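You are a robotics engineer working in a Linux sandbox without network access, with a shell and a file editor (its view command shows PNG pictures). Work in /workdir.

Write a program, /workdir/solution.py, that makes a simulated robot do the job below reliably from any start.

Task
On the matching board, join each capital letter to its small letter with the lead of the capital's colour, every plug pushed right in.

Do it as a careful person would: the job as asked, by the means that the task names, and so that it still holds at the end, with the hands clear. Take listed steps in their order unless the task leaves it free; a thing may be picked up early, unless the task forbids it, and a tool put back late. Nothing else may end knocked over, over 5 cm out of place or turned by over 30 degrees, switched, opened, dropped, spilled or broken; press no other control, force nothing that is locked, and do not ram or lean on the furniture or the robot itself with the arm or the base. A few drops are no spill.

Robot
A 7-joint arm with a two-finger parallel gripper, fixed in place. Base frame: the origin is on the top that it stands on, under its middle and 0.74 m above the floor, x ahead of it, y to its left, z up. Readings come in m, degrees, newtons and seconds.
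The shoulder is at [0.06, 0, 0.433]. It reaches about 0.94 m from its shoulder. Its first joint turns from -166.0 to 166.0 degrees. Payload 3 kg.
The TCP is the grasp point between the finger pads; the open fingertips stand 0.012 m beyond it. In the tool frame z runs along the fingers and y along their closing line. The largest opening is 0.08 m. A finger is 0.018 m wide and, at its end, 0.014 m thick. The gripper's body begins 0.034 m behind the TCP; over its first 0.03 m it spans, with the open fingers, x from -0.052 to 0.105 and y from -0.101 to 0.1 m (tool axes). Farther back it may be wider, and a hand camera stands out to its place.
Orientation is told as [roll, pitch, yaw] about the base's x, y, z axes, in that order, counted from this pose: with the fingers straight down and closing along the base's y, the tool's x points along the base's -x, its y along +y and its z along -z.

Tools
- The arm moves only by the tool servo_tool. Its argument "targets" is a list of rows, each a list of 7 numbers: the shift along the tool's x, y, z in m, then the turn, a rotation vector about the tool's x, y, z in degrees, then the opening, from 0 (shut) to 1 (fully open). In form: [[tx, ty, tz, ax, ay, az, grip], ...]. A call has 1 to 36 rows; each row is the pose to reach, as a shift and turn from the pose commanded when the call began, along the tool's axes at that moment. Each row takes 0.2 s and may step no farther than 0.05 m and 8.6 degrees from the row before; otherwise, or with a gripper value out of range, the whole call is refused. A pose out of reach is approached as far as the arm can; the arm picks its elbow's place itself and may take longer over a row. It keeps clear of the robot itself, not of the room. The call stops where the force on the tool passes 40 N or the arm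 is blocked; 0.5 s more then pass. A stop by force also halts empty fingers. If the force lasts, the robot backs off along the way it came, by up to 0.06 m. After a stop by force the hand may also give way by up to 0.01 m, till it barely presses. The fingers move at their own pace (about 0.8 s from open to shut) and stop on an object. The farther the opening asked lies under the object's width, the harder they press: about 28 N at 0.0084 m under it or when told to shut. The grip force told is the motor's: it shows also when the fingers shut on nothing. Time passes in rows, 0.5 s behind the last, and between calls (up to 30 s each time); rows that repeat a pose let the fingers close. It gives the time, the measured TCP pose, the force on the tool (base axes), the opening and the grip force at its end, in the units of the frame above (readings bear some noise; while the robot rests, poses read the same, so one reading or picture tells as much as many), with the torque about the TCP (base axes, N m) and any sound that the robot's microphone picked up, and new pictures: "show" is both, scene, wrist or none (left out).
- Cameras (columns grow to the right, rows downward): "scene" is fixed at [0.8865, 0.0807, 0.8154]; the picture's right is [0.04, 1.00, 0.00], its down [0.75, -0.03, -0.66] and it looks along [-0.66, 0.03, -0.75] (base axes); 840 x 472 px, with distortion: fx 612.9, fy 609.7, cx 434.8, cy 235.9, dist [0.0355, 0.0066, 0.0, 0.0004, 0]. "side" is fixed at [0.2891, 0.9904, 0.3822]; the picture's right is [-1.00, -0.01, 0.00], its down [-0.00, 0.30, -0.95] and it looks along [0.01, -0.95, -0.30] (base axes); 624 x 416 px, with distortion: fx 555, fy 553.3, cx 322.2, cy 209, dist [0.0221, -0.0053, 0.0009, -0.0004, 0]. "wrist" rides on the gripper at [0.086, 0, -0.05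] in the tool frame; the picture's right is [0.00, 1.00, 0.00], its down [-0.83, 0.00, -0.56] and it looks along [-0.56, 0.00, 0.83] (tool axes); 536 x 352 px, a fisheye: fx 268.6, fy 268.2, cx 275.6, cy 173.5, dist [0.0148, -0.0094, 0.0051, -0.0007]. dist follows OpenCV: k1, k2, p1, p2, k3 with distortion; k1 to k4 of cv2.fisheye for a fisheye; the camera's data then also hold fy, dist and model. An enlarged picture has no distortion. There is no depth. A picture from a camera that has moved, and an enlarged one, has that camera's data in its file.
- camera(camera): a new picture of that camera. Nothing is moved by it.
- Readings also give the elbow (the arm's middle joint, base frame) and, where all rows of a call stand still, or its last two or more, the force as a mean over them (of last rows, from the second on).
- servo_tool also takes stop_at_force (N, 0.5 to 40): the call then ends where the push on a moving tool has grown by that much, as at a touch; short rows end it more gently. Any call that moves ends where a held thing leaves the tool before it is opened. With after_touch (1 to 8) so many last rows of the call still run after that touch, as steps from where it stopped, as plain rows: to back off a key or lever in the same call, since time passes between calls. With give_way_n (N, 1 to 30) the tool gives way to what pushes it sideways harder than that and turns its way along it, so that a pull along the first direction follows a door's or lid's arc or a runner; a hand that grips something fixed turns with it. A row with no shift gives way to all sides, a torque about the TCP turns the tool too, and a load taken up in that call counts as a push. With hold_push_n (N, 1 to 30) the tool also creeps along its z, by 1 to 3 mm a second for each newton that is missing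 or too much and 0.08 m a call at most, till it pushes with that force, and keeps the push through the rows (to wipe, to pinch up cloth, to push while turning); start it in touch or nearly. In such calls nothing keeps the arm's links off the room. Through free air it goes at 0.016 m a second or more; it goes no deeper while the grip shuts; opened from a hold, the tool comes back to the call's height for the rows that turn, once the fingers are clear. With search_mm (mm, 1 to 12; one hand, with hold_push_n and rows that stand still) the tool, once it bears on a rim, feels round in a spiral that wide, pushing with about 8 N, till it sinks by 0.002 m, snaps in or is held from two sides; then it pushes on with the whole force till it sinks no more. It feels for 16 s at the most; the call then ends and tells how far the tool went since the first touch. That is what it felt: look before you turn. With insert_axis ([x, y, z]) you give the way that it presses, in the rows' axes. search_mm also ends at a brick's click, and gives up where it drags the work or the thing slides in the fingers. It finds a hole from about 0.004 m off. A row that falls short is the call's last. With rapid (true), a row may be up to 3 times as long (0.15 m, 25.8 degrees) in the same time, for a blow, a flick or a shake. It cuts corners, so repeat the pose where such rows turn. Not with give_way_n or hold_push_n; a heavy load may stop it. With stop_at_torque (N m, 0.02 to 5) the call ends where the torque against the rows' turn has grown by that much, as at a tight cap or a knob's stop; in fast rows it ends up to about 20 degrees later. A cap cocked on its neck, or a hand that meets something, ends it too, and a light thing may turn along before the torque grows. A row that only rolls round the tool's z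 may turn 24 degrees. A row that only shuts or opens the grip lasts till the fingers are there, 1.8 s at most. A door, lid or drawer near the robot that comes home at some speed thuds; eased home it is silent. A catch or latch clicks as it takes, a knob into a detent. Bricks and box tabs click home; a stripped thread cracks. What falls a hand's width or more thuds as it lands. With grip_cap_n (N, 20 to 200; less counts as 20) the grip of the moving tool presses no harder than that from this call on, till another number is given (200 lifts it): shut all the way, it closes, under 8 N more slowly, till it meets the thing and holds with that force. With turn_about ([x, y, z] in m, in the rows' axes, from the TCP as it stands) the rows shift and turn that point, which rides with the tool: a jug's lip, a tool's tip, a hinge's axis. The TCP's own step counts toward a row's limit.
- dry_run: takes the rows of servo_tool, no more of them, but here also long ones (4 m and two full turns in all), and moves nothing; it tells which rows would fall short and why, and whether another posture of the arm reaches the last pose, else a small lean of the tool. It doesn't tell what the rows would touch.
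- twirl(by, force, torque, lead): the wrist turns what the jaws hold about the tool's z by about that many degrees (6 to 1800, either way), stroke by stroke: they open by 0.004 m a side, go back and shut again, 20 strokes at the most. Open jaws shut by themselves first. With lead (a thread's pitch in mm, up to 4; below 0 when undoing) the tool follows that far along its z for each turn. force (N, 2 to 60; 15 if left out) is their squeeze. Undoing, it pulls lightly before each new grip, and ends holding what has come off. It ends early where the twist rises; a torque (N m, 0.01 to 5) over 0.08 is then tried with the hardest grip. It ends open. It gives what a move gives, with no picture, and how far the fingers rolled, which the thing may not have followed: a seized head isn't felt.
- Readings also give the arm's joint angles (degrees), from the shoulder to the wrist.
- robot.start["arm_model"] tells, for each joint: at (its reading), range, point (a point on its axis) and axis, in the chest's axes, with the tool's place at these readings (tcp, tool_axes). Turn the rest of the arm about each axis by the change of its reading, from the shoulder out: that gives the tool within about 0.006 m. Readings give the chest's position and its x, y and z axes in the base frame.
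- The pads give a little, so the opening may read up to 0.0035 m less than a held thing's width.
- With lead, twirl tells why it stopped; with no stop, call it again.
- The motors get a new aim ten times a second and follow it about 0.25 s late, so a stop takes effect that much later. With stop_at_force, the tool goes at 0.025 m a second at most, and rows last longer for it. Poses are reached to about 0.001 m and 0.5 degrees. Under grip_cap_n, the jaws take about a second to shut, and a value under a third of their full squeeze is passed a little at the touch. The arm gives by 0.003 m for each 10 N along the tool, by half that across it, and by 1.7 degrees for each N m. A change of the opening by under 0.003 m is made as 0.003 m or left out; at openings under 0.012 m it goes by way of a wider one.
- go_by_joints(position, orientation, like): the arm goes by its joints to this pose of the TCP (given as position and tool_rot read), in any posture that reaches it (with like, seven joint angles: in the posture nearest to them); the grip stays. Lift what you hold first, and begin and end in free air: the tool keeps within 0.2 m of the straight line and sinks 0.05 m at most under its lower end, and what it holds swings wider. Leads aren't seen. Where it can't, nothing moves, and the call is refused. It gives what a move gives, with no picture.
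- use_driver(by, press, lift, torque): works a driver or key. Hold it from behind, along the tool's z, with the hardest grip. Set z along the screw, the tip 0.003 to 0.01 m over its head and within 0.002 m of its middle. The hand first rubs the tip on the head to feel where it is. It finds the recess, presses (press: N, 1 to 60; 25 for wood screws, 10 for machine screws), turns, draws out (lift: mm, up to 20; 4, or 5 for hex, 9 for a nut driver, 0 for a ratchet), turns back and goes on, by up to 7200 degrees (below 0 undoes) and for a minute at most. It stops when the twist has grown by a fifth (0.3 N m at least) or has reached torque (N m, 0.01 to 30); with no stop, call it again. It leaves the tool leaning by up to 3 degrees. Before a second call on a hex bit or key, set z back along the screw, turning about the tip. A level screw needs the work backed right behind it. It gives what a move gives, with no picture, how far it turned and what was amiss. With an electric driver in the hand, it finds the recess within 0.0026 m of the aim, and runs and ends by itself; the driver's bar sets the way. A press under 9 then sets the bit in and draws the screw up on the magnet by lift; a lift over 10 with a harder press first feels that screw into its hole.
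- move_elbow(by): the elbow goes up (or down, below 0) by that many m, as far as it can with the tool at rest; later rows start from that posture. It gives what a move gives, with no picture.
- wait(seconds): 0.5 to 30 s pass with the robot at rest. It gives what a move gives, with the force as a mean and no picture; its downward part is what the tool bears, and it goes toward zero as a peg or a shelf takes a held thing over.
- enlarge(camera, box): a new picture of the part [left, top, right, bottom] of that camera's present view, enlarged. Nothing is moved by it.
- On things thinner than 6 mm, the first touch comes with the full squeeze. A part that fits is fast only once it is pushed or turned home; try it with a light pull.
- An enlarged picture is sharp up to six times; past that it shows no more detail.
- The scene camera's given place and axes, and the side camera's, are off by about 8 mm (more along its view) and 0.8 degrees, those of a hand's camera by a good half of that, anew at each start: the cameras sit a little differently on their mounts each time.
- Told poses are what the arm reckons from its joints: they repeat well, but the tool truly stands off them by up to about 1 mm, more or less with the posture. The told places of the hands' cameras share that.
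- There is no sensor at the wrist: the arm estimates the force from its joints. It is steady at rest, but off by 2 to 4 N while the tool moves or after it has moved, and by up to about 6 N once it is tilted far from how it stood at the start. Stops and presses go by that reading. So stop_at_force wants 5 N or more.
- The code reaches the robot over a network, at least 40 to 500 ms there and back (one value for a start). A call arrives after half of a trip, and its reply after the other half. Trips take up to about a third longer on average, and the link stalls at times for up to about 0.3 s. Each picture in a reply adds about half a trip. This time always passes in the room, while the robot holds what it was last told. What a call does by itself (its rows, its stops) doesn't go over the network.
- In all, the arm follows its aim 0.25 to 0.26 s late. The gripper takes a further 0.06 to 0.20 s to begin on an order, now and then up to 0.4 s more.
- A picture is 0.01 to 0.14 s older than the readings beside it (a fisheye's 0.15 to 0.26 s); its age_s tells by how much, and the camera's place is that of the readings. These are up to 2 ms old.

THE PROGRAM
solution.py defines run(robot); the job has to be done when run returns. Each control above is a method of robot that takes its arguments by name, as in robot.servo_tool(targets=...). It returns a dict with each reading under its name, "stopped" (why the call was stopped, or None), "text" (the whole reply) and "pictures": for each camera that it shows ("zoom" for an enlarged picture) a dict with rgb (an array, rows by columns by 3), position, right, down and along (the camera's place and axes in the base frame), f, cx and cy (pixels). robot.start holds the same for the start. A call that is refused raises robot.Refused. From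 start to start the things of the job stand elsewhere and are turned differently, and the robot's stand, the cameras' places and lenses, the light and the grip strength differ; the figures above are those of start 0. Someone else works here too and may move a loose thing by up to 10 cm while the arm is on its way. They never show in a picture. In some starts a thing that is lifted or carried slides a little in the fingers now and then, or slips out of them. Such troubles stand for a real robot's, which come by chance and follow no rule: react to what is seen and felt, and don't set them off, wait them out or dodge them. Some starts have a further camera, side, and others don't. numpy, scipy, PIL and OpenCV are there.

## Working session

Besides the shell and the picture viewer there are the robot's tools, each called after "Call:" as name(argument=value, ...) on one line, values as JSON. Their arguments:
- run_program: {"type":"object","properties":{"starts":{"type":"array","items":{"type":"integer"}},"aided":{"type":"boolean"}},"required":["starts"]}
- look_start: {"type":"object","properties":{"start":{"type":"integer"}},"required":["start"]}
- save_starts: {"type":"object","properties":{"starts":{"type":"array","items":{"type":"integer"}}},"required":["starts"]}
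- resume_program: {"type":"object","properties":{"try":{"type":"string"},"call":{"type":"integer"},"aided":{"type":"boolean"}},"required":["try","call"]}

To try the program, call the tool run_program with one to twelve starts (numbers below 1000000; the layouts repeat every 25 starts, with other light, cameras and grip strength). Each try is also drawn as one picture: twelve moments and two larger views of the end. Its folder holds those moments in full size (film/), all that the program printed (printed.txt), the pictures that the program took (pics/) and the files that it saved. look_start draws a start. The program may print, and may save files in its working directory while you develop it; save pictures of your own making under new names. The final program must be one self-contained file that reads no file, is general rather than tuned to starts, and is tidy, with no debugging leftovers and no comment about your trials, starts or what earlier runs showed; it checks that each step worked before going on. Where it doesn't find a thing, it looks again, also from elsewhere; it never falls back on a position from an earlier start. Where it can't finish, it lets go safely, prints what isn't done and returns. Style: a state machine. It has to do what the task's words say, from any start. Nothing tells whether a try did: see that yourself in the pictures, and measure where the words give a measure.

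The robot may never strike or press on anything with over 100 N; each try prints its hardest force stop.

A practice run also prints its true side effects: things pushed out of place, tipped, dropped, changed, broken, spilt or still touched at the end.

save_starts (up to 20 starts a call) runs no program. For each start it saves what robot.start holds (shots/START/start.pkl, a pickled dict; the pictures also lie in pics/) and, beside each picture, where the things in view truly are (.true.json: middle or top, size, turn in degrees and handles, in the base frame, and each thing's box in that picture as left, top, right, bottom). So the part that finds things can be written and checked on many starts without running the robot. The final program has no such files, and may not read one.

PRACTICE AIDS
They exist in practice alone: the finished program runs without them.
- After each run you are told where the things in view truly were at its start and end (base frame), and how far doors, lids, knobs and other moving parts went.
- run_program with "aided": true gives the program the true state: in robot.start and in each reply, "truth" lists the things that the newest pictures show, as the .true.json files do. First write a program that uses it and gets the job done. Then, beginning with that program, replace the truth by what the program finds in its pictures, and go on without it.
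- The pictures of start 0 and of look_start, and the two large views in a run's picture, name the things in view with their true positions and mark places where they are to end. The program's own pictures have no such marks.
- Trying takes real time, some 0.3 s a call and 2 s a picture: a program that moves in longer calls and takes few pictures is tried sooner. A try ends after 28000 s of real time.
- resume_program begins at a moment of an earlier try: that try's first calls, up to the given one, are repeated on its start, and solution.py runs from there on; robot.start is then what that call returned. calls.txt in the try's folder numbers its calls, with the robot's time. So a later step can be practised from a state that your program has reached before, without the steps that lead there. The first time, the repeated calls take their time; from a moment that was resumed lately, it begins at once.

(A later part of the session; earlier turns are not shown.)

```bash
cd /workdir/dev; cat parts/40_print.py parts/50_plugs.py
```

```text
# ----------------------------------------------------------------------------- letters and colours

def glyph(ink):
    """A letter's largest blot, cut to its outline and scaled to a square, as a unit vector."""
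    count, labels, stats, _ = cv2.connectedComponentsWithStats(ink.astype(np.uint8))
    if count < 2:
        return np.zeros(24 * 24)
    biggest = 1 + stats[1:, cv2.CC_STAT_AREA].argmax()
    left, top, width, height = stats[biggest, :4]
    blot = (labels[top:top + height, left:left + width] == biggest).astype(np.float32)
    scaled = cv2.GaussianBlur(cv2.resize(blot, (24, 24), interpolation=cv2.INTER_AREA), (0, 0), 1.2).ravel()
    return unit(scaled - scaled.mean())


def model_glyph(letter):
    canvas = np.zeros((160, 160), np.uint8)
    cv2.putText(canvas, letter, (30, 120), cv2.FONT_HERSHEY_SIMPLEX, 4, 1, 15)
    return glyph(canvas)


def read_row(pictures, board, sockets, letters):
    """The socket, among those of one row, that each of the letters is printed beside."""
    likeness = np.zeros((len(letters), len(sockets)))
    for picture in pictures:
        for k, index in enumerate(sockets):
            middle = SOCKETS[index][:2] + [0.0, np.sign(SOCKETS[index][1]) * 0.028]
            patch = board.face(picture, middle, [0.019, 0.0185], 0.0005)
            border = np.concatenate([patch[:, :3], patch[:, -3:]], 1).reshape(-1, 3)
            contrast = np.linalg.norm(patch - np.median(border, axis=0), axis=-1)
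            seen = glyph(contrast > 0.5 * np.percentile(contrast, 95))
            likeness[:, k] += [seen @ model_glyph(letter) for letter in letters]
    return [sockets[k] for k in linear_sum_assignment(-likeness)[1]]


class Palette:
    """The capitals' colours, by which the leads are told from each other and from the table."""

    def __init__(self, pictures, board, capitals):
        patches = [[board.face(picture, SOCKETS[index][:2] + [side, 0.0], [0.004, 0.006], 0.001)
                    for picture in pictures for side in (-0.018, 0.018)] for index in capitals]
        self.colours = np.median(chroma(np.array(patches)).reshape(len(capitals), -1, 2), axis=1)
        self.wood = np.median([wood_colour(picture) for picture in pictures], axis=0)

    def share(self, rgb, lead):
        """From 0 to 1: how much each pixel has this lead's colour rather than any other."""
        own = self.colours[lead]
        others = np.vstack([np.delete(self.colours, lead, 0), self.wood, [0.0, 0.0], [0.0, 0.0]])
        toward = (own - others) / ((own - others) ** 2).sum(1, keepdims=True)
        glare = np.clip((rgb.sum(-1) - rgb.max(-1) - rgb.min(-1) - 225.0) / 30.0, 0.0, 1.0)     # bleaches a colour
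        progress = ((1.0 + 0.6 * glare[..., None]) * chroma(rgb) @ toward.T - (others * toward).sum(1)).min(-1)
        return np.clip(2.0 * progress - 0.4, 0.0, 1.0).astype(np.float32)

    def tiles_fit(self, picture, board, capitals):
        """Whether the picture shows the capitals' tiles where this board has them."""
        shares = []
        for lead, index in enumerate(capitals):
            corners = board.at([[SOCKETS[index][0] + u, v, 0.0] for u in (-0.021, 0.021) for v in (0.016, 0.066)])
            shares += list(self.share(picture.sample(corners[None])[0], lead)[picture.shows(corners)])
        return len(shares) >= 3 and np.mean(np.array(shares) > 0.4) > 0.65

    def mask(self, picture, lead):
        if lead not in picture.masks:
            picture.masks[lead] = self.share(cv2.GaussianBlur(picture.rgb, (0, 0), 0.7), lead)
        return picture.masks[lead]


def wood_colour(picture):
    colour = chroma(picture.rgb[::4, ::4]).reshape(-1, 2)
    warm = (colour[:, 1] > 0.09) & (colour[:, 1] < 0.27) & (colour[:, 0] > 0.0)
    return np.median(colour[warm], axis=0) if warm.sum() > 100 else np.array([0.07, 0.14])

# ----------------------------------------------------------------------------- plugs

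@dataclass
class Plug:
    lead: int
    middle: np.ndarray      # of the barrel
    axis: np.ndarray        # toward the pin

    def at(self, back):
        """The point on the axis that lies this far behind the shoulder."""
        return self.middle + np.multiply.outer(BARREL / 2 - np.asarray(back), self.axis)

    @property
    def tip(self):
        return self.at(-PIN)

    @property
    def dip(self):
        return np.degrees(np.arcsin(-self.axis[2]))

    def nudged(self, change):
        return Plug(self.lead, self.middle + change[:3], unit(self.axis + np.cross(change[3:6], self.axis)))

    def seen_from(self, pose):
        return Plug(self.lead, pose.local(self.middle), self.axis @ pose.axes)

    def carried_by(self, pose):
        return Plug(self.lead, pose.at(self.middle), pose.axes @ self.axis)


def stencil():
    """Rows of (back, across, weight): where a plug shows its colour, and where it doesn't."""
    along = np.linspace(0.002, BARREL - 0.002, 7)
    groups = [(along, (-0.0038, 0.0, 0.0038), 0.75), (along, (-0.0085, 0.0085), -0.45),
              ((-0.0035, -0.007), (-0.003, 0.0, 0.003), -0.4),
              (BARREL + np.array([0.003, 0.007, 0.012]), (-0.001, 0.001), 0.25),
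              (BARREL + np.array([0.005, 0.009]), (-0.006, 0.006), -0.2)]
    return np.array([(back, across, weight / len(backs) / len(acrosses))
                     for backs, acrosses, weight in groups for back in backs for across in acrosses])


STENCIL = stencil()


def likeness(picture, mask, middles, axes):
    """From 0 to 1: how much the mask looks like a plug at each of these poses."""
    across = np.cross(axes, middles - picture.place)
    across /= np.linalg.norm(across, axis=1, keepdims=True)
    points = (middles[:, None] + axes[:, None] * (BARREL / 2 - STENCIL[:, :1]) + across[:, None] * STENCIL[:, 1:2])
    values = np.concatenate([picture.sample(points[k:k + 20000], mask) for k in range(0, len(points), 20000)])
    return values @ STENCIL[:, 2] * picture.shows(middles)


def spot_plugs(picture, mask, lead, board, tile):
    """The plugs that one picture shows, taken to lie flat on the table or the board, best first."""
    size = picture.place[2] / picture.f
    core = cv2.blur(mask, (max(int(0.007 / size), 1),) * 2)
    stride = max(int(0.0015 / size), 1)
    pixels = np.argwhere(core[::stride, ::stride] > 0.45)[:, ::-1] * stride
    raised = picture.on_level(pixels, BOARD_HEIGHT + PLUG_RADIUS)
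    seeds = np.where(board.gap(raised)[:, None] < 0, raised, picture.on_level(pixels, PLUG_RADIUS))
    off_tile = np.abs(board.local(picture.on_level(pixels, BOARD_HEIGHT))[:, :2] - tile) > TILE_HALF
    seeds = seeds[off_tile.any(1) & (np.abs(board.gap(seeds)) > 0.002)]
    if not len(seeds):
        return []
    turns = np.array([heading(angle) for angle in range(0, 360, 12)])
    middles, axes = np.repeat(seeds, len(turns), 0), np.tile(turns, (len(seeds), 1))
    scores = likeness(picture, mask, middles, axes)
    found = []
    while len(found) < 4 and scores.max() > 0.4:
        best = scores.argmax()
        found.append(Plug(lead, middles[best], axes[best]))
        scores[segment_gap(middles, *found[-1].at([-0.005, BARREL + RELIEF])) < 0.0075] = 0.0
    return found


def outline(plug, picture, swell=0.0):
    """Points on the plug's outline as the picture has it, and the way out of the plug at each."""
    across = unit(np.cross(plug.axis, plug.middle - picture.place))
    near = np.cross(plug.axis, across)
    reach = (picture.place - plug.middle) @ near
    backs = np.concatenate([np.linspace(0.0015, BARREL - 0.0015, 14), BARREL + np.array([0.003, 0.005, 0.007])])
    radii = np.where(backs < BARREL, PLUG_RADIUS, 0.004 - 0.125 * (backs - BARREL)) + swell
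    points, normals = [], []
    for side in (-1, 1):
        lean = np.clip(radii[:, None] / reach, -0.9, 0.9)
        points.append(plug.at(backs) + radii[:, None] * (side * across * np.sqrt(1 - lean ** 2) + near * lean))
        normals.append(np.tile(side * across, (len(backs), 1)))
    shares = np.array([-0.8, -0.65, -0.5, 0.5, 0.65, 0.8])[:, None]
    behind = np.sign((plug.at(0.0) - picture.place) @ plug.axis)
    points.append(plug.at(-swell) + 0.0054 * (shares * across + behind * np.sqrt(1 - shares ** 2) * near))
    normals.append(np.tile(plug.axis, (len(shares), 1)))
    return np.concatenate(points), np.concatenate(normals)


def edges_near(picture, mask, points, normals, reach):
    """Where the mask ends, nearest to each point along its normal: pixels, their normals, and which were found."""
    steps = np.linspace(-reach, reach, 41)
    probes = points[:, None] + normals[:, None] * steps[:, None]
    profile = picture.sample(probes, mask) - 0.5
    falls = (profile[:, :-1] > 0) & (profile[:, 1:] <= 0)
    k = np.where(falls, np.abs(steps[:-1]), np.inf).argmin(1)
    rows = np.arange(len(points))
    part = profile[rows, k] / np.maximum(profile[rows, k] - profile[rows, k + 1], 1e-6)
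    pixels = picture.project(points + normals * (steps[k] + part * (steps[1] - steps[0]))[:, None])
    out = picture.project(points + 0.001 * normals) - picture.project(points)
    return pixels, out / np.linalg.norm(out, axis=1, keepdims=True), falls.any(1) & picture.shows(points)


def fit_plug(plug, views, reaches=(0.004, 0.002, 0.001), doubt=lambda plug: []):
    """The pose whose outline fits the (picture, mask) views best, and the share of the outline that is met.

    doubt(plug) gives further errors, in standard deviations, for what the views leave open.
    """
    start, x = plug, np.zeros(7)
    for reach in reaches:
        edges = [edges_near(picture, mask, *outline(start.nudged(x), picture, x[6]), reach) for picture, mask in views]

        def misses(x):
            moved = start.nudged(x)
            return np.concatenate([((picture.project(outline(moved, picture, x[6])[0]) - pixels) * out).sum(1)
                                   * np.where(found, picture.pixel_size(start.middle), 0.0)
                                   for (picture, _), (pixels, out, found) in zip(views, edges)])

        def errors(x):
            scaled = misses(x) / (0.15 * reach)
            return np.concatenate([scaled / (1 + (scaled / 2) ** 2) ** 0.35, x[:3] / 0.02, x[3:6] / 0.5,
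                                   [x[6] / 0.0002], doubt(start.nudged(x))])

        x = least_squares(errors, x, x_scale=[0.001] * 3 + [0.05] * 3 + [0.001], max_nfev=12, ftol=1e-3).x
    found = np.concatenate([found for _, _, found in edges])
    return start.nudged(x), np.mean(found & (np.abs(misses(x)) < 0.0005))


def locate_plugs(views, lead, board, tile):
    """The lead's plugs that all these (picture, mask) views show, in space, plainest first."""
    found = []
    for picture, mask in views:
        for flat in spot_plugs(picture, mask, lead, board, tile):
            sight = unit(flat.middle - picture.place)
            if any(np.linalg.norm(np.cross(plug.middle - picture.place, sight)) < 0.006 for _, plug in found):
                continue
            side = unit(np.cross(flat.axis, sight))
            tries = [(flat.middle + sight * (z - flat.middle[2]) / sight[2], heading(azimuth(flat.axis), dip))
                     for z in np.arange(0.004, 0.09, 0.003) for dip in range(-30, 61, 10)]
            middles, axes = np.array(tries).transpose(1, 0, 2)
            axes = axes - np.outer(axes @ side, side)
            axes /= np.linalg.norm(axes, axis=1, keepdims=True)
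            scores = np.mean([likeness(p, m, middles, axes) for p, m in views], axis=0)
            best = (scores - 0.05 * np.abs(axes[:, 2]) - 1.5 * middles[:, 2]).argmax()
            plug, met = fit_plug(Plug(lead, middles[best], axes[best]), views,
                                 doubt=lambda p: [min(p.at([0.0, BARREL])[:, 2].min() - 0.004, 0.0) / 0.001, p.dip / 20])
            score = min(likeness(p, m, plug.middle[None], plug.axis[None])[0] for p, m in views)
            whole = all(p.shows(plug.at([-RELIEF, BARREL + RELIEF])).all() for p, _ in views)
            if whole and met > 0.4 and score > 0.4 and plug.middle[2] > 0.0:
                found.append((score + met, plug))
    return [plug for _, plug in sorted(found, key=lambda entry: -entry[0])]


def rim(back, size, offsets, side=1):
    """Points on the near (or far) half of a ring round the plug: back, across, toward the eye, and their normal."""
    return np.array([(back, sign * off, side * np.sqrt(size ** 2 - off ** 2), 1.0, 0.0) for off in offsets for sign in (-1, 1)])


def flanks(backs, sizes):
    return np.array([(back, sign * size, 0.0, 0.0, sign) for back, size in zip(backs, sizes) for sign in (-1, 1)])


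NEAR_RIM, FAR_RIM = (rim(0.0, FACE_RADIUS, np.linspace(0.0023, 0.0046, 8), side) for side in (1, -1))
RIM_AT_PIN, PIN_FOOT = (rim(0.0, size, np.linspace(0.0002, 0.0014, 4)) for size in (FACE_RADIUS, PIN_RADIUS))
BACK_RIM = rim(BARREL, FACE_RADIUS, [*np.linspace(0.0003, 0.0042, 6), *np.linspace(0.0045, 0.0049, 4)])
FLANKS = flanks([*np.linspace(0.0015, 0.009, 7), 0.031, 0.033, 0.035], [PLUG_RADIUS] * 7 + [0.0036, 0.0034, 0.0031])


def find_held(guess, hand, view):
    """The plug between the fingers, near where it was last known to be; or None.

    It pivots toward the camera or away, which shows only in the bow of its rims and in its size.
    So each pivot is tried, with the slide, offset and distance that suit the picture's edges best.
    """
    picture, mask = view
    side, eye = hand.axes[:, 1], picture.place
    depth = np.cross(side, guess.axis)
    middles = np.array([guess.middle + slide * guess.axis + off * side
                        for slide in np.arange(-0.012, 0.0121, 0.0005) for off in np.arange(-0.003, 0.0031, 0.0005)])
    scores = likeness(picture, mask, middles, np.tile(guess.axis, (len(middles), 1)))
    if scores.max() < 0.5:
        return None
    start = middles[scores > scores.max() - 0.03].mean(0) + BARREL / 2 * guess.axis
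    smooth = np.sqrt(cv2.GaussianBlur(picture.rgb, (0, 0), 0.7))
    slide, offset, distance, pivot, skew = range(5)

    def poses(x):
        shoulders = start + x[:, [slide]] * guess.axis + x[:, [offset]] * side
        axes = unit(guess.axis + np.tan(x[:, [pivot]]) * depth + x[:, [skew]] * side)
        return shoulders + x[:, [distance]] * unit(shoulders - eye), axes

    def edge(shoulders, axes, rows):
        across = unit(np.cross(axes, shoulders - eye))
        points = shoulders[:, None] + rows[:, :3] @ np.stack([-axes, across, np.cross(axes, across)], 1)
        out = 0.00008 * rows[:, 3:] @ np.stack([axes, across], 1)
        return np.sqrt(np.linalg.norm(picture.sample(points + out, smooth) - picture.sample(points - out, smooth), axis=-1))

    def front(*pose):
        facing = ((eye - pose[0]) * pose[1]).sum(1, keepdims=True) > 0
        return (np.maximum(edge(*pose, NEAR_RIM), facing * edge(*pose, FAR_RIM)).mean(1)
                + 0.5 * np.where(facing, edge(*pose, PIN_FOOT), edge(*pose, RIM_AT_PIN)).mean(1))

    def body(*pose):
        strayed = (pose[0] - GRIP_BACK * pose[1] - guess.at(GRIP_BACK)) @ depth
        return edge(*pose, FLANKS).mean(1) + 0.9 * edge(*pose, BACK_RIM).mean(1) - 0.1 * np.log1p((strayed / 0.001) ** 2)

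    x = np.zeros((101, 5))
    x[:, pivot] = np.linspace(-0.5, 0.5, len(x))
    for score, part, span, count in ((front, slide, 0.003, 61), (body, offset, 0.0008, 17), (body, distance, 0.012, 49),
                                     (body, skew, 0.04, 21), (body, offset, 0.0003, 13), (front, slide, 0.0001, 11),
                                     (body, distance, 0.003, 31), (body, skew, 0.008, 9), (body, offset, 0.0001, 7),
                                     (body, distance, 0.0004, 9)):
        tries = np.repeat(x[:, None], count, 1)
        tries[:, :, part] += np.linspace(-span, span, count)
        x = tries[np.arange(len(x)), score(*poses(tries.reshape(-1, 5))).reshape(len(x), count).argmax(1)]
    shoulders, axes = poses(x)
    best = ndimage.gaussian_filter1d(front(shoulders, axes) + body(shoulders, axes), 0.8).argmax()
    return Plug(guess.lead, shoulders[best] - BARREL / 2 * axes[best], axes[best])


def standing_height(board, index, view):
    """How far the shoulder of the plug in a socket stands over the board; None if no plug is seen to stand there.

    It is told by where the barrel ends and its sleeve begins, as the foot may stand on a tile of its own colour.
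    """
    picture, mask = view
    up, foot = board.axes[:, 2], board.socket(index)
    across = unit(np.cross(up, picture.place - foot))
    step, sight = 0.00025, unit(picture.place - foot - BARREL * up)
    heights, offsets = np.arange(0.008, 0.06, step), np.arange(-32, 33) * step
    strip = picture.sample(foot + heights[:, None, None] * up + offsets[:, None] * across, mask)
    past = heights[:, None] - BARREL - 0.0025 * abs(sight @ up) / np.linalg.norm(np.cross(sight, up))
    best = 0.0, None
    for height, offset in product(np.arange(-0.002, PIN, step), np.arange(-6, 7) * step):
        over, out = past - height, offsets - offset
        below, above = (over < 0) & (over > -0.007), (over > 0) & (over < 0.007)
        sides = [(side * out > 0.0043) & (side * out < 0.0055) for side in (-1, 1)]
        filled = min(strip[part].mean() for part in (below & sides[0], below & sides[1], above & (np.abs(out) < 0.002)))
        best = max(best, (filled - min(strip[above & side].mean() for side in sides), height), key=lambda entry: entry[0])
    return best[1] if best[0] > 0.3 else None


def cord_under(board, index, picture, masks):
    """Whether a cord shows in the gap under a plug that stands out of its socket."""
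    points = board.socket(index) + lattice(*[np.arange(-0.004, 0.0041, 0.0005)] * 2, CORD_RADIUS)[None]
    return max(picture.sample(points, mask).mean() for mask in masks) > 0.2


def is_empty(board, index, view):
    """Whether a socket's disc is plain to see, with nothing of the lead's colour in its middle."""
    picture, mask = view
    points = board.socket(index) + lattice(*[np.arange(-0.003, 0.0031, 0.001)] * 2, 0.0)[None]
    return picture.sample(points, mask).mean() < 0.3 and find_disc(picture, board, index, 0.004) is not None
```

```bash
cd /workdir/dev; cat parts/55_joints.py parts/60_arm.py
```

```text
# ----------------------------------------------------------------------------- postures

class Joints:
    """The arm's chain of joints, for telling ahead which postures a path will take it through."""

    def __init__(self, start):
        model = start['arm_model']
        chest = Frame(np.array(start['chest position']), np.array(start['chest axes']).T)
        self.zero = np.radians(model['at'])
        self.low, self.high = np.radians(model['range']).T
        self.points, self.axes = chest.at(model['point']), np.array(model['axis']) @ chest.axes.T
        self.tool = Frame(chest.at(model['tcp']), chest.axes @ np.array(model['tool_axes']).T)

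    def chain(self, angles):
        """The tool's pose, and a point on each joint's axis with that axis."""
        turn, shift, points, axes = np.eye(3), np.zeros(3), np.zeros((7, 3)), np.zeros((7, 3))
        for k, own in enumerate(turned(self.axes * (angles - self.zero)[:, None])):
            points[k], axes[k] = turn @ self.points[k] + shift, turn @ self.axes[k]
            turn = turn @ own
            shift = points[k] - turn @ self.points[k]
        return Frame(turn @ self.tool.place + shift, turn @ self.tool.axes), points, axes

    def rates(self, angles):
        """The tool's pose, and how it and the elbow's height change with each joint."""
        tool, points, axes = self.chain(angles)
        rise = np.cross(axes, points[3] - points)[:, 2] * (np.arange(7) < 3)
        return tool, np.vstack([np.cross(axes, tool.place - points).T, 0.3 * axes.T]), rise

    def solve(self, angles, pose):
        """The posture for a pose close by, with the least motion of the joints; or None."""
        for _ in range(8):
            tool, rates, _ = self.rates(angles)
            error = np.append(pose.place - tool.place, 0.3 * Rotation.from_matrix(pose.axes @ tool.axes.T).as_rotvec())
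            if np.linalg.norm(error) < 0.001:
                return angles
            for _ in range(2):
                step = rates.T @ np.linalg.solve(rates @ rates.T + 1e-4 * np.eye(6), error)
                rates = rates * ((angles + step > self.low) & (angles + step < self.high))
            angles = np.clip(angles + step, self.low, self.high)
        return None

    def postures(self, pose):
        """The postures for a pose, with the elbow up and the wrist bent one way or the other."""
        wrist = pose.at([0, 0, -WRIST]) - SHOULDER
        fold = np.arccos(min(np.linalg.norm(wrist) / 0.74, 1.0))
        arm = [np.arctan2(wrist[1], wrist[0]), np.arccos(unit(wrist)[2]) - 1.1 * fold, 0.0, 2.0 * fold + 0.4]
        tool, _, axes = self.chain(np.array([*arm, 0.0, 0.0, 0.0]))
        frame = np.column_stack([np.cross(axes[5], axes[4]), axes[5], axes[4]])
        roll, bend, spin = Rotation.from_matrix(frame.T @ pose.axes @ tool.axes.T @ frame).as_euler('ZYZ')
        spin *= np.sign(axes[6] @ axes[4])
        middle = (self.low + self.high) / 2
        seeds = np.array([[*arm, roll, bend, spin], [*arm, roll + np.pi, -bend, spin + np.pi]])
        seeds = middle + (seeds - middle + np.pi) % (2 * np.pi) - np.pi
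        inset = np.radians(15.0)
        found = [self.solve(seed, pose) for seed in np.clip(seeds, self.low + inset, self.high - inset)]
        return [angles for angles in found if angles is not None]

    def between(self, first, last, start, goal):
        """Poses on the straight line from start to goal, turned as the hand is on its way from one posture to the other."""
        count = int(max(np.degrees(np.abs(last - first).max()) / 25.0, np.linalg.norm(goal.place - start.place) / 0.08)) + 1
        return [Frame(start.place + part * (goal.place - start.place), self.chain(first + part * (last - first))[0].axes)
                for part in np.arange(1, count) / count]

    def elbow_up(self, angles):
        """The posture that comes of raising the elbow as far as it goes; the same one if that would twist the arm."""
        first, pose, before = angles, self.chain(angles)[0], None
        for _ in range(60):
            _, rates, rise = self.rates(angles)
            way = np.linalg.svd(rates)[2][-1]
            way = way * np.sign(way @ rise)
            if before is not None and way @ before < 0 or self.margin(angles + 0.07 * way) < 0.0:
                break
            moved = self.solve(angles + 0.07 * way, pose)
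            if moved is None:
                break
            angles, before = moved, way
        return first if self.twist(angles) > max(self.twist(first), 45.0) else angles

    @staticmethod
    def twist(angles):
        """How far the upper arm is turned about itself."""
        return abs(np.degrees(angles[2]))

    def comfort(self, angles):
        """1 for a posture far from all that makes the arm fall short, down to 0."""
        return min(0.1 + self.margin(angles) / 10.0, self.clearance(angles) / 0.015,
                   (175.0 - self.twist(angles)) / 105.0, 0.3 + abs(np.degrees(angles[5])) / 25.0, 1.0)

    def margin(self, angles):
        return np.degrees(np.minimum(angles - self.low, self.high - angles).min())

    def clearance(self, angles):
        """How far the arm is from the things on the table, from its own foot and from whatever is behind its stand."""
        _, points, axes = self.chain(angles)
        wrist = points[5] + np.outer([-0.08, 0.0, 0.08], axes[5])
        balls = np.concatenate([wrist, wrist - 0.12 * axes[4]])
        behind = points[3, 0] - (STAND_MIDDLE - STAND_HALF)[0] - 0.06
        return min(balls[:, 2].min() - 0.015, stand_gap(balls).min(), behind) - LINK_RADIUS

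# ----------------------------------------------------------------------------- the arm

def hand_axes(yaw, lean):
    """Fingers down, camera toward yaw + 180 degrees; the hand leans away from that side by lean."""
    return Rotation.from_euler('yz', [lean, yaw], degrees=True).as_matrix() @ TOOL_DOWN


def yaw_of(pose):
    return azimuth(pose.axes[:, 1]) - 90.0


def bearing(point):
    return azimuth(point - SHOULDER)


def radius(point):
    return np.linalg.norm(level(point - SHOULDER))


def too_close(pose):
    """Whether the arm would have to fold too tightly for this pose, or lean its upper arm back."""
    wrist = pose.at([0, 0, -WRIST])
    out, up = radius(wrist), wrist[2] - SHOULDER[2]
    return np.hypot(out, up) < 0.32 or np.hypot(out + 0.05, up - 0.32) < 0.39 or radius(pose.at([0, 0, -0.05])) < 0.22


def lifted(pose, height=0.0):
    """The pose at this height or higher, and far enough out from the shoulder."""
    pose = pose.shifted(max(height - pose.place[2], 0.0) * UP)
    while too_close(pose):
        pose = pose.shifted(0.01 * heading(bearing(pose.place)))
    return pose


def pointed(axes, way):
    """The hand's axes after the least turn that points its fingers this way."""
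    return Rotation.align_vectors([way], [axes[:, 2]])[0].as_matrix() @ axes


def viewpoint(target, distance, yaw, lean):
    """The hand's pose from which its camera looks straight at the target."""
    axes = hand_axes(yaw, lean)
    return Frame(target - axes @ (distance * EYE.axes[:, 2] + EYE.place), axes)


def stages(start, poses):
    """The poses in runs that go only a little way round the shoulder; on a longer way the elbow would be left behind."""
    runs = [[]]
    for pose in poses:
        if runs[-1] and abs(wrap(bearing(pose.place) - bearing(start.place))) > 45.0:
            start = runs[-1][-1]
            runs.append([])
        runs[-1].append(pose)
    return runs


class Path:
    """Straight moves through some poses, measured in steps of at most this length and this turn."""

    def __init__(self, poses, length, degrees):
        turns = Rotation.from_matrix([pose.axes for pose in poses])
        self.places = np.array([pose.place for pose in poses])
        steps = np.maximum(np.linalg.norm(np.diff(self.places, axis=0), axis=1) / length,
                           np.degrees((turns[:-1].inv() * turns[1:]).magnitude()) / degrees)
        self.marks = np.concatenate([[0.0], np.cumsum(steps + 1e-6)])
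        self.turns, self.steps = Slerp(self.marks, turns), self.marks[-1]

    def at(self, steps):
        steps = np.minimum(steps, self.steps)
        places = np.column_stack([np.interp(steps, self.marks, self.places[:, k]) for k in range(3)])
        return [Frame(*pose) for pose in zip(places, self.turns(steps).as_matrix())]


class Arm:
    """Moves and pictures.  Every move is reckoned from the pose last measured."""

    def __init__(self, robot):
        self.robot = robot
        self.joints = Joints(robot.start)
        self.lens = robot.start['pictures']['wrist']
        self.mount = np.zeros(6)
        self.bias = np.zeros(3)     # from the arm's readings to the camera's
        self.opening = robot.start['finger_gap']
        self.sounds = Counter()
        self.note(robot.start)

    def note(self, reply):
        self.reply = reply
        axes = Rotation.from_euler('xyz', reply['tool_rot'], degrees=True).as_matrix() @ TOOL_DOWN
        self.pose = Frame(reply['position'] + self.bias, axes)
        self.angles = np.radians(reply['joint angles'])
        self.sounds.update((reply.get('heard') or '').replace(',', ' ').split())
        return reply

    @property
    def gap(self):
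        return self.reply['finger_gap']

    def rows(self, poses):
        grip = float(np.clip(self.opening / WIDEST, 0.0, 1.0))
        return [[*map(float, self.pose.local(pose.place)),
                 *map(float, Rotation.from_matrix(self.pose.axes.T @ pose.axes).as_rotvec(degrees=True)), grip]
                for pose in poses]

    def rehearse(self, *legs):
        """How easily the arm would go these ways (1 with room to spare, 0 not at all), and its posture after them.

        It raises its elbow before each of them.
        """
        angles, pose, ease = self.angles, self.pose, 1.0
        for leg in filter(None, legs):
            angles, path = self.joints.elbow_up(angles), Path([pose, *leg], 0.1, 20.0)
            for pose in path.at(np.union1d(np.arange(1.0, path.steps), path.marks[1:])):
                angles = self.joints.solve(angles, pose)
                if angles is None:
                    return 0.0, None
                ease = min(ease, self.joints.comfort(angles))
        return max(ease, 0.0), angles

    def route(self, before, after, shape=lifted):
        """The easiest way through the poses before and on to the first of those after, and its ease with the rest.

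        shape(pose) gives the pose to be taken instead of one on the way, or None if there is none.
        """
        best, first = (None, 0.0), self.rehearse(before)[1]
        for last in self.joints.postures(after[0]) if first is not None else []:
            path = [*before, *map(shape, self.joints.between(first, last, [self.pose, *before][-1], after[0])), after[0]]
            if all(path) and best[1] < 0.9:
                best = max(best, (path, self.rehearse(*stages(self.pose, path), after[1:])[0]), key=lambda way: way[1])
        return best

    def raise_elbow(self):
        if np.abs(self.joints.elbow_up(self.angles) - self.angles).max() > 0.15:
            self.note(self.robot.move_elbow(by=0.4))

    def take(self, path, step=0.04):
        """Goes a way from route.  False if the arm doesn't get there."""
        for stage in stages(self.pose, path):
            self.raise_elbow()
            if not self.follow(stage, step) or not self.pose.near(stage[-1], 0.015, 3.0):
                return False
        self.raise_elbow()
        return True

    def follow(self, poses, step=0.04, rest=1, **guard):
        """Goes through the poses, starting and ending each call gently.  False if it was stopped on the way."""
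        path = Path([self.pose, *poses], step, min(np.degrees(step / 0.12), 7.5))
        calls = int(np.ceil(path.steps / 22))
        count = int(np.ceil(path.steps / calls))
        paces = np.ones(count) if count < 4 else np.concatenate([[0.35, 0.7], np.ones(count - 2), [0.7, 0.35]])
        for call in range(calls):
            parts = np.append(np.cumsum(paces) / paces.sum(), np.ones(rest if call == calls - 1 else 0))
            poses = path.at((call + parts) * path.steps / calls)
            if self.note(self.robot.servo_tool(targets=self.rows(poses), **guard))['stopped']:
                return False
            if not self.pose.near(poses[-1], 0.02, 4.0):
                return False
        return True

    def feel(self, poses, force=8.0, step=0.005):
        """Goes slowly and stops at a touch.  True if nothing was touched."""
        return self.follow(poses, step, rest=1, stop_at_force=force)

    def settle(self, pose, distance=0.0003):
        for _ in range(3):
            if self.pose.near(pose, distance, 0.4) or not self.feel([pose], 12.0):
                break

    def grip(self, opening):
        self.opening = opening
        self.note(self.robot.servo_tool(targets=self.rows([self.pose] * 2)))

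    def travel(self, goal):
        """Takes the empty hand to a pose in free air; where it can't from its posture, then from a plain one."""
        return self.joints.twist(self.angles) < 70.0 and self.go_over(goal) or self.unwind() and self.go_over(goal)

    def go_over(self, goal):
        if self.pose.near(goal, 0.002, 1.0):
            return True
        if self.pose.near(goal, 0.15, 25.0) and min(self.pose.place[2], goal.place[2]) > 0.16 and self.rehearse([goal])[0] > 0.5:
            return self.follow([goal], rest=2)
        height = min(TRAVEL_HEIGHT, max(self.pose.place[2], goal.place[2]) + 0.1)
        path, _ = self.route([lifted(self.pose, height)], [lifted(goal, height), goal])
        return path is not None and self.take(path) and self.follow([goal], rest=2)

    def look_down(self, target, distance, yaw):
        """Takes the camera over a place: straight over it, or where that is far out, as nearly as may be."""
        poses = [lifted(viewpoint(target, distance, yaw, lean)) for lean in (34.0, 24.0, 14.0, 4.0)]
        return self.travel(next((pose for pose in poses if np.linalg.norm(pose.at([0, 0, -WRIST]) - SHOULDER) < 0.64), poses[-1]))

    def unwind(self, height=TRAVEL_HEIGHT + 0.1):
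        """Goes by the joints to a plain posture, with the fingers down."""
        self.follow([lifted(self.pose, height)])
        ahead = float(np.clip(bearing(self.pose.place), -70.0, 70.0))
        pose = Frame(level(SHOULDER, height) + 0.42 * heading(ahead), hand_axes(ahead, 0.0))
        try:
            self.note(self.robot.go_by_joints(position=pose.place.tolist(), orientation=[0.0, 0.0, ahead],
                                              like=np.degrees(self.joints.postures(pose)[0]).tolist()))
        except self.robot.Refused:
            return False
        return True

    def look(self, points):
        """An enlarged picture of the hand camera that takes in these points, as far as it can."""
        eye = Frame(self.pose.at(EYE.place), self.pose.axes @ EYE.axes)
        local = Frame(eye.at(self.mount[:3]), eye.axes @ turned(self.mount[3:])).local(np.reshape(points, (-1, 3)))
        flat = np.clip(local[:, :2] / np.maximum(local[:, 2:], 1e-3), -1.5, 1.5)
        corners = np.array([[[x, y] for y in (flat[:, 1].min(), flat[:, 1].max())]
                            for x in (flat[:, 0].min(), flat[:, 0].max())])
        off = np.maximum(np.linalg.norm(corners, axis=-1, keepdims=True), 1e-9)
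        pixels = [self.lens['cx'], self.lens['cy']] + self.lens['f'] * corners * np.arctan(off) / off
        size = np.array(self.lens['rgb'].shape[1::-1])
        low = np.clip([pixels[0, :, 0].max(), pixels[:, 0, 1].max()], 0, size - 40)
        high = np.clip([pixels[1, :, 0].min(), pixels[:, 1, 1].min()], low + 40, size)
        reply = self.robot.enlarge(camera='wrist', box=[int(v) for v in (*low, *high)])
        picture = Picture(reply['pictures']['zoom'], self.mount)
        axes = picture.told_axes @ EYE.axes.T
        pose = Frame(picture.told_place - axes @ EYE.place, axes)
        self.bias, self.pose = self.bias + pose.place - self.pose.place, pose
        return picture
```

```bash
cd /workdir/dev; cat parts/70_plan.py
```

```text
# ----------------------------------------------------------------------------- room for the hand

def lattice(xs, ys, zs):
    return np.stack(np.meshgrid(xs, ys, zs), -1).reshape(-1, 3)


def finger_points(opening):
    ys = opening / 2 + np.array([0.0, 0.005, 0.01, 0.014])
    pads = lattice([-0.009, -0.003, 0.003, 0.009], [*ys, *-ys], [0.012, 0.007, 0.002, -0.008])
    ys = opening / 2 + np.array([0.002, 0.014, 0.026])
    return np.concatenate([pads, lattice([-0.0105, 0.0105], [*ys, *-ys], [-0.02, -0.03])])


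def body_points():
    span = np.linspace(-0.101, 0.101, 19)
    ring = np.array([heading(angle) for angle in range(0, 360, 30)])
    corners = [(0.091, -0.084), (0.109, -0.070), (0.096, -0.0515), (0.076, -0.064), (0.06, -0.08), (0.045, -0.09)]
    camera = np.concatenate([np.linspace(*side, 5, endpoint=False) for side in zip(corners, corners[1:])])
    return np.concatenate([
        lattice([-0.019, 0.0, 0.019], span, [-0.036]), lattice([-0.024, 0.024], span[::2], [-0.06, -0.085]),
        lattice([-0.052, -0.04], [-0.018, -0.006, 0.006, 0.018], [-0.048, -0.058, -0.07, -0.085]),
        [(x, y, z) for x, z in camera for y in (-0.0125, 0.0125)],
        *[ring * size - [0, 0, back] for size, back in ((0.046, 0.112), (0.05, 0.15), (0.06, 0.19), (0.06, 0.24))]])


BODY = body_points()


def table_outline(picture):
    """The lowest and highest corner of the wooden top, as far as the picture shows it."""
    grid = Grid((-0.2, -0.9), (0.9, 0.9), 0.005)
    points = grid.points(0.0)
    wood = wood_colour(picture)
    warm = (chroma(picture.sample(points)) @ wood / (wood @ wood) > 0.68) & picture.shows(points)
    labels, count = ndimage.label(ndimage.binary_opening(warm, iterations=3))
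    top = labels == 1 + np.bincount(labels.ravel(), minlength=2)[1:].argmax()
    x, y = np.ma.array(grid.x, mask=~top), np.ma.array(grid.y, mask=~top)
    return np.array([[np.ma.median(x.min(0)), np.ma.median(y.min(1))], [np.ma.median(x.max(0)), np.ma.median(y.max(1))]])


@dataclass
class Room:
    """What the hand has to keep clear of."""
    board: Board
    table: np.ndarray
    seated: dict = field(default_factory=dict)      # socket: lead

    def clearance(self, points):
        gaps = [box_gap(self.board.local(points), np.append(BOARD_MIDDLE, -0.05), np.append(BOARD_HALF, 0.05)),
                stand_gap(points)]
        for index in self.seated:
            foot = self.board.socket(index)
            gaps.append(segment_gap(points, foot, foot + (BARREL + RELIEF - 0.004) * UP) - PLUG_RADIUS)
        return min(gap.min() for gap in gaps)

    def stands(self, plug, eye=None):
        """Whether a plug that was seen (from eye alone, if given) is one of those in the sockets."""
        axes = [self.board.socket(index) + np.outer([0.0, 0.015, 0.03], UP) for index in self.seated]
        return any(segment_gap(axis, plug.middle, plug.middle if eye is None else eye).min() < 0.012 for axis in axes)

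    def anchor(self, lead):
        """The top of the lead's plug that is in a socket, if there is one."""
        return next((self.board.socket(index) + (BARREL + RELIEF) * UP for index in self.seated if self.seated[index] == lead), None)

    def support(self, point):
        return self.board.place[2] if self.board.gap(point) < 0 else 0.0

    def table_margin(self, points):
        return min((points[..., :2] - self.table[0]).min(), (self.table[1] - points[..., :2]).min())


class Clutter:
    """Where the leads lie on the table, as all of the pictures that take in a place show it."""

    def __init__(self, pictures, palette, board, grid):
        self.grid, self.plugs = grid, []
        points = grid.points(CORD_RADIUS)
        seen = np.array([picture.shows(points) for picture in pictures])
        self.leads = []
        for lead in range(len(palette.colours)):
            shares = np.array([picture.sample(points, palette.mask(picture, lead)) for picture in pictures])
            lying = (np.where(seen, shares, 1.0).min(0) > 0.3) & seen.any(0) & (board.gap(points) > 0.004)
            labels, _ = ndimage.label(ndimage.binary_dilation(lying, iterations=2))
            spans = [0] + [np.hypot(r.stop - r.start, c.stop - c.start) for r, c in ndimage.find_objects(labels)]
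            self.leads.append(lying & (np.array(spans)[labels] * grid.step > 0.035))

    def plugs_of(self, lead):
        return [plug for plug in self.plugs if plug.lead == lead]

    def distances(self, leads):
        """How far it is from each cell to any of these leads."""
        free = ~np.array(self.leads)[list(leads)].any(0)
        return np.minimum(cv2.distanceTransform(free.astype(np.uint8), cv2.DIST_L2, 5) * self.grid.step, 1.0)

    def strangers(self, lead):
        return self.distances([other for other in range(len(self.leads)) if other != lead])

    def lies_under(self, lead, other):
        """Whether the other lead's cord hides more pieces of this one's than the other way round."""
        disc = cv2.getStructuringElement(cv2.MORPH_ELLIPSE, (21, 21))
        hidden = []
        for lower, upper in ((lead, other), (other, lead)):
            wide = cv2.dilate(self.leads[lower].astype(np.uint8), np.ones((3, 3), np.uint8))
            hidden.append(ndimage.label(self.leads[upper] & (cv2.morphologyEx(wide, cv2.MORPH_CLOSE, disc) > wide))[1])
        return hidden[0] > hidden[1]

    def held_down_at(self, lead, board, plug):
        """The place to lift a lead over by this plug: where its cord goes under the board, else a little way along it."""
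        cells = self.grid.points(0.0)[self.leads[lead]]
        edge = cells[board.gap(cells) < 0.012]
        if len(edge) > 3:
            return edge[segment_gap(edge, *plug.at([0.0, 0.25])).argmin()]
        toward = level(cells.mean(0) - plug.middle) if len(cells) else np.zeros(3)
        return level(plug.middle) + unit(toward) * min(np.linalg.norm(toward), 0.08)

    def cords(self, lead):
        """Places on the lead's cord, each with the way that it runs there."""
        cells = np.argwhere(self.leads[lead]) * self.grid.step + self.grid.low
        left, found = cells, []
        while len(left):
            near = cells[np.linalg.norm(cells - left[0], axis=1) < 0.009]
            left = left[np.linalg.norm(left - left[0], axis=1) > 0.012]
            if len(near) > 8:
                spread, ways = np.linalg.eigh(np.cov(near.T))
                if spread[0] < 0.0019 ** 2 and spread[1] > 0.004 ** 2:
                    found.append((level(near.mean(0), CORD_RADIUS), level(ways[:, 1])))
        return found


# ----------------------------------------------------------------------------- planning

@dataclass
class Grasp:
    pose: Frame
    opening: float
    cost: float
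    plug: Plug              # for a grasp of the cord, only its place and direction
    by_cord: bool
    slack: float            # how far it may be taken from the lead's other plug

    @property
    def approach(self):
        """From where the hand last looks, down to the grasp."""
        return [clear_of(self.pose), self.pose.shifted(0.02 * UP), self.pose]


def clear_of(pose):
    """The pose a little higher, and near the robot's stand also farther out."""
    return pose.shifted(0.06 * UP + heading(bearing(pose.place)) * np.clip(0.30 - radius(pose.place), 0.0, 0.05))


def finger_drop(lean):
    """How far the leaning fingers reach below the TCP."""
    return 0.009 * abs(np.sin(np.radians(lean))) + 0.012 * np.cos(np.radians(lean))


def pinch(point, yaw, lean, support):
    return Frame(level(point, max(point[2], support + finger_drop(lean))), hand_axes(yaw, lean))


def from_behind(middle, way, lean=PICK_LEAN):
    """The pose for the right grasp of a plug that lies flat on the table."""
    return pinch(level(middle - (GRIP_BACK - BARREL / 2) * way), azimuth(way) + 180, lean, 0.0)


def leans(least, dip=0.0):
    """The leans (cost, lean) of the hand that hold a plug with this dip at more than the least angle."""
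    most = min(PICK_LEAN, GRIP_ANGLE - dip)
    return [(less / 14, most - less) for less in (0, 3, 6, 12) if most - less + dip > least + 1.5]


def least_angle(index):
    return CAPITAL_ANGLE if SOCKETS[index][1] > 0 else SMALL_ANGLE


def gripped(lead):
    """A plug in the tool's axes, as the right grasp holds it."""
    plug = Plug(lead, PLUG_RADIUS * UP, heading(0.0))
    return plug.seen_from(from_behind(plug.middle, plug.axis))


def grip_angle(held):
    return np.degrees(np.arctan2(held.axis[2], abs(held.axis[0])))


def awkwardness(pose):
    """0 for a pose that the arm takes easily, about 1 where it hardly can."""
    wrist = pose.at([0, 0, -WRIST])
    outward = heading(bearing(pose.place))
    folded = (0.35 - np.linalg.norm(wrist - SHOULDER)) / 0.07
    bent_back = (pose.axes[:, 2] @ outward - 0.58) / 0.18
    cramped = (0.21 - radius(pose.place) + 0.07 * pose.axes[:, 2] @ outward) / 0.06
    return max(folded, bent_back, cramped, (radius(wrist) - 0.62) / 0.1, 0.0)


def pressed_flat(plug, room):
    """How the plug will lie once the leaning hand has pressed its rising cord down."""
    support = room.support(plug.tip)
    if min(plug.tip[2], plug.middle[2] - 0.002) > support + 0.0075 or plug.dip > 28.0 or room.support(plug.at(0.07)) != support:
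        return plug
    axis = heading(azimuth(plug.axis))
    return Plug(plug.lead, level(plug.tip - (PIN + BARREL / 2) * axis, support + PLUG_RADIUS), axis)


def grasps(room, clutter, lead, index, tried):
    """The ways to take the lead that there is room for, best first; those like the poses tried before come late.

    The best is from behind a plug, leaning so that it can go straight to its socket.  Any
    other grasp of a plug, or at last of the cord, only serves to lay it down somewhere better.
    """
    strangers = clutter.strangers(lead)
    anything = clutter.distances(range(len(clutter.leads)))
    plugs, anchor, found = clutter.plugs_of(lead), room.anchor(lead), []

    def offer(point, yaw, lean, opening, cost, plug, by_cord=False, slack=TAUT):
        grasp = Grasp(pinch(point, yaw, lean, room.support(point)), opening, cost, plug, by_cord, slack)
        effort = awkwardness(grasp.pose)
        if effort > 1.3 or grasp.pose.at(BODY)[:, 2].min() < 0.004:
            return
        fingers = finger_points(opening)
        hand = np.concatenate([fingers, BODY])
        clear = room.clearance(np.concatenate([pose.at(BODY) for pose in grasp.approach]))
        if clear < 0.003 or room.clearance(grasp.pose.shifted(0.004 * UP).at(fingers)) < 0.003:
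            return
        points = grasp.pose.at(hand)
        low = points[points[:, 2] < grasp.pose.place[2] + 0.02]
        jaws = point + np.outer(np.linspace(-0.5, 0.5, 9) * opening, grasp.pose.axes[:, 1])
        loose = [segment_gap(np.concatenate([low, jaws]), *other.at([-0.004, BARREL + 0.004])).min() - PLUG_RADIUS
                 for other in clutter.plugs if other is not plug]
        treads = points[:len(fingers)][points[:len(fingers), 2] < 0.005]
        loose += [clutter.grid.read(anything, treads, 0.05).min(initial=0.05),
                  clutter.grid.read(strangers, jaws, 0.05).min()]
        if min(loose) > 0.001:
            grasp.cost += 1.5 * effort ** 2 + max(1 - clear / 0.015, 0) + max(1 - min(loose) / 0.005, 0)
            grasp.cost += sum(2.0 * grasp.pose.near(pose, 0.015, 20.0) + grasp.pose.near(pose, 0.02, 181.0) for pose in tried)
            found.append(grasp)

    for plug in plugs:
        flat, ahead = pressed_flat(plug, room), azimuth(plug.axis)
        for slant in (0, -12, 12, -24, 24, -40, 40, -55, 55):
            opening = (2 * PLUG_RADIUS + 0.018 * abs(np.sin(np.radians(slant)))) / np.cos(np.radians(slant)) + 0.011
            for cost, lean in leans(least_angle(index), flat.dip) if abs(slant) < 30 else []:
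                offer(flat.at(GRIP_BACK), ahead + 180 + slant, lean, opening, cost + abs(slant) / 20, plug)
            for side, lean in product((180, 0), (35, 20, 0, -15, -30)):
                offer(plug.middle, ahead + side + slant, lean, opening,
                      3.5 + abs(slant) / 20 + 1.5 * (side == 0) + abs(lean - 10) / 60, plug)
    for point, way in clutter.cords(lead):
        ends = [(np.linalg.norm(plug.at(BARREL + RELIEF + 0.02) - point), plug) for plug in plugs]
        out = TAUT - 0.1 if anchor is None else np.linalg.norm(point - anchor)
        distance, plug = min(ends, key=lambda end: end[0], default=(max(TAUT - out, 0.03), None))
        ahead = azimuth(way if plug is None else way * np.sign(way @ (plug.middle - point)))
        for slant, side, lean in product((0, -30, 30), (180, 0), (20, 0, -20)):
            offer(point, ahead + side + slant, lean, 0.014 + abs(slant) * 0.0003,
                  7.5 + 15 * distance + abs(slant) / 30 + (side == 0) / 2 + abs(lean) / 60,
                  Plug(lead, point, heading(ahead)), True, min(max(TAUT - 0.03 - 1.5 * distance, out), TAUT))
    return sorted(found, key=lambda grasp: grasp.cost)


def berth_cost(room, grid, strangers, middle, way, least):
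    """How poor a place this is for a plug to lie in until it is taken at the least angle or more."""
    margin = room.table_margin(middle + np.outer([0.03, -0.1], way))
    crowd = grid.read(strangers, middle + np.outer([0.03, 0.0, -0.04], way), 0.1).min()
    cramped = np.inf
    for cost, lean in leans(least):
        if cost < cramped:
            pose = from_behind(middle, way, lean)
            clear = room.clearance(pose.at(BODY))
            cramped = min(cramped, cost + 2 * awkwardness(pose) ** 2 + 2 * max(1 - clear / 0.035, 0) ** 2 + 3 * (clear < 0.004))
    return cramped + 3 * max(1 - margin / 0.09, 0) ** 2 + 10 * (margin < 0.02) + 2.5 * max(1 - crowd / 0.06, 0) ** 2


def best_trail(room, clutter, lead, index):
    """The cost of the best direction from a capital in which to leave its lead's other plug lying, and that direction.

    The hand pushes the cord behind the capitals' row, so only from the row's ends can it run toward the front.
    """
    strangers = clutter.strangers(lead)
    loose = clutter.distances([k for k in range(len(clutter.leads)) if k != lead and k not in room.seated.values()])
    socket = room.board.socket(index)
    empty = np.array([room.board.socket(k) for k in range(len(SOCKETS)) if k != index and k not in room.seated])
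    angles = np.arange(-45 if index == len(COLUMNS) - 1 else 0, 226 if index == 0 else 181, 3)

    def cost(way):
        cord = socket + np.outer(np.linspace(0.06, TETHER, 20), way)
        crossed = clutter.grid.read(loose, cord, 0.1).min() < 0.015
        covered = (segment_gap(empty, socket, cord[-1]) < 0.025).sum()
        cramped = max(1 - box_gap(cord, STAND_MIDDLE, STAND_HALF).min() / 0.04, 0)
        return berth_cost(room, clutter.grid, strangers, cord[-1], way, SMALL_ANGLE) + 1.5 * crossed + 0.5 * covered + 2 * cramped

    ways = [heading(azimuth(room.board.axes[:, 0]) + angle) for angle in angles]
    return min(((cost(way), way) for way in ways), key=lambda entry: entry[0])


def free_berths(room, clutter, lead, index, source):
    """Places (cost, middle, way) for a plug of a loose lead that was taken up at source; its cord needs a free lane."""
    strangers = clutter.strangers(lead)
    for middle in Grid(room.table[0] + 0.06, room.table[1] - 0.06, 0.035).points(0.0).reshape(-1, 3):
        distance = np.linalg.norm(level(middle - source))
        if distance < 0.4 and room.board.gap(middle) > 0.04 and 0.24 < radius(middle) < 0.6:
            for way in map(heading, range(0, 360, 20)):
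                lane = middle - np.outer(np.linspace(0.05, 0.35, 11), way)
                gap = min(clutter.grid.read(strangers, lane, 0.1).min(), room.clearance(lane), room.table_margin(lane))
                cost = 2 * distance + 2.5 * max(1 - gap / 0.05, 0)
                if cost < 5.0:
                    yield cost + berth_cost(room, clutter.grid, strangers, middle, way, least_angle(index)), middle, way


def tethered_berths(room, clutter, lead, index, source, reach):
    """The same for a plugged lead, within reach of its socket.  Once let go, the plug tends to point away from there."""
    strangers, anchor = clutter.strangers(lead), level(room.anchor(lead))
    for angle, short in product(range(0, 360, 6), (0.0, 0.025, 0.05)):
        middle = anchor + (reach - short) * heading(angle)
        if room.board.gap(middle) > 0.02 and 0.22 < radius(middle) < 0.62:
            costs = {turn: berth_cost(room, clutter.grid, strangers, middle, heading(angle + turn), least_angle(index))
                     for turn in (0, -20, 20)}
            for turn, cost in costs.items():
                yield ((cost + costs[0]) / 2 + abs(turn) / 40 + 6 * short + 1.5 * np.linalg.norm(level(middle - source)),
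                       middle, heading(angle + turn))


def straightened(held, index):
    """The plug as its socket has to pivot it in the fingers, if it is held too flat for the hand to have room."""
    lack = np.clip(least_angle(index) - grip_angle(held), 0.0, PIVOT)
    axis = turned([0.0, -np.radians(lack), 0.0]) @ held.axis
    return Plug(held.lead, held.at(GRIP_BACK) + (GRIP_BACK - BARREL / 2) * axis, axis)


def upright(held, board, index, turn, height):
    """The pose that holds the plug's tip this high over a socket, the hand leaning off over the small letters."""
    axis = straightened(held, index).axis
    behind = unit(np.cross(axis, np.cross([0.0, 0.0, -1.0], axis)))
    down, back = -board.axes[:, 2], board.axes @ heading(turn - 90.0)
    axes = np.column_stack([down, back, np.cross(down, back)]) @ np.array([axis, behind, np.cross(axis, behind)])
    return Frame(board.socket(index) - height * down - axes @ held.tip, axes)


def insertion_turns(room, held, index):
    """The ways (cost, turn) that the hand has room to lean in while it pushes this plug home, best first."""
    found = []
    for turn in (0, -5, 5, -10, 10, -20, 20, -30, 30, -45, 45) if grip_angle(held) > least_angle(index) - PIVOT else ():
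        home = upright(straightened(held, index), room.board, index, turn, -PIN)
        hand = home.at(np.concatenate([BODY, finger_points(0.026)]))
        clear = min(room.clearance(hand), hand[:, 2].min() - 0.004)
        if clear > 0.001:
            found.append((abs(turn) / 50 + max(1 - clear / 0.005, 0), turn))
    return sorted(found)


def cord_on_socket(board, index, views):
    """Where a cord lies on a socket's disc, as all these (picture, masks) views show it, and the way off the disc."""
    spots = lattice(*[np.arange(-0.0075, 0.0076, 0.0005)] * 2, CORD_RADIUS)
    spots = spots[np.linalg.norm(spots[:, :2], axis=1) < 0.0072]
    points = board.at(SOCKETS[index] + spots)[None]
    shares = np.min([[picture.sample(points, mask)[0] for mask in masks] for picture, masks in views], axis=0)
    covered = spots[shares.max(0) > 0.5] * [1, 1, 0]
    if len(covered) < 20:
        return None
    middle = covered.mean(0)
    across = middle if np.linalg.norm(middle) > 0.003 else level(np.linalg.eigh(np.cov(covered[:, :2].T))[1][:, 0])
    return board.axes @ middle, board.axes @ unit(across if across @ middle >= 0 else -across)


def loop_at_stand(board, sockets, views):
    """Where a plugged lead's loop comes nearest to the robot's base plate, or farthest over it, and the gap there."""
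    middle = (board.socket(sockets[0]) + board.socket(sockets[1])) / 2
    points = Grid(middle - 0.17, middle + 0.17, 0.001).points(STAND_HALF[2])
    loop = np.any([(picture.sample(points, mask) > 0.4) & picture.shows(points) for picture, mask in views], axis=0)
    points = points[loop & (np.linalg.norm((points - middle)[..., :2], axis=-1) < 0.17) & (board.local(points)[..., 1] > 0.06)]
    gaps = box_gap(points[:, :2], STAND_MIDDLE[:2], STAND_HALF[:2])
    return (points[gaps.argsort()[5]], np.sort(gaps)[5]) if len(gaps) > 20 else (middle, np.inf)


def dragged(board, index, way):
    """The board once it has been drawn along the table by one of its sockets."""
    lever = level(board.socket(index) - board.place)
    axes = turned(np.cross(lever, way) / (lever @ lever + BOARD_GYRATION ** 2)) @ board.axes
    return Board(board.socket(index) + way - axes @ SOCKETS[index], axes)


def best_pull(board, origin, sockets, loops):
    """The socket and the way to draw the board by, to take these places on its loops off the base plate; or None."""
    def gap(moved):
        return box_gap(moved.at(board.local(loops))[:, :2], STAND_MIDDLE[:2], STAND_HALF[:2]).min()

    pulls = []
    for index, length, angle in product(sockets, np.arange(0.01, 0.07, 0.005), range(-60, 61, 20)):
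        moved = dragged(board, index, length * heading(angle))
        if moved.near(origin, 0.042, 22.0) and gap(moved) > gap(board) + 0.005:
            cost = np.linalg.norm(moved.place - origin.place) + 0.3 * length + 4.0 * max(0.025 - gap(moved), 0.0)
            pulls.append((cost, index, length * heading(angle)))
    return min(pulls, key=lambda pull: pull[0])[1:] if pulls else None
```

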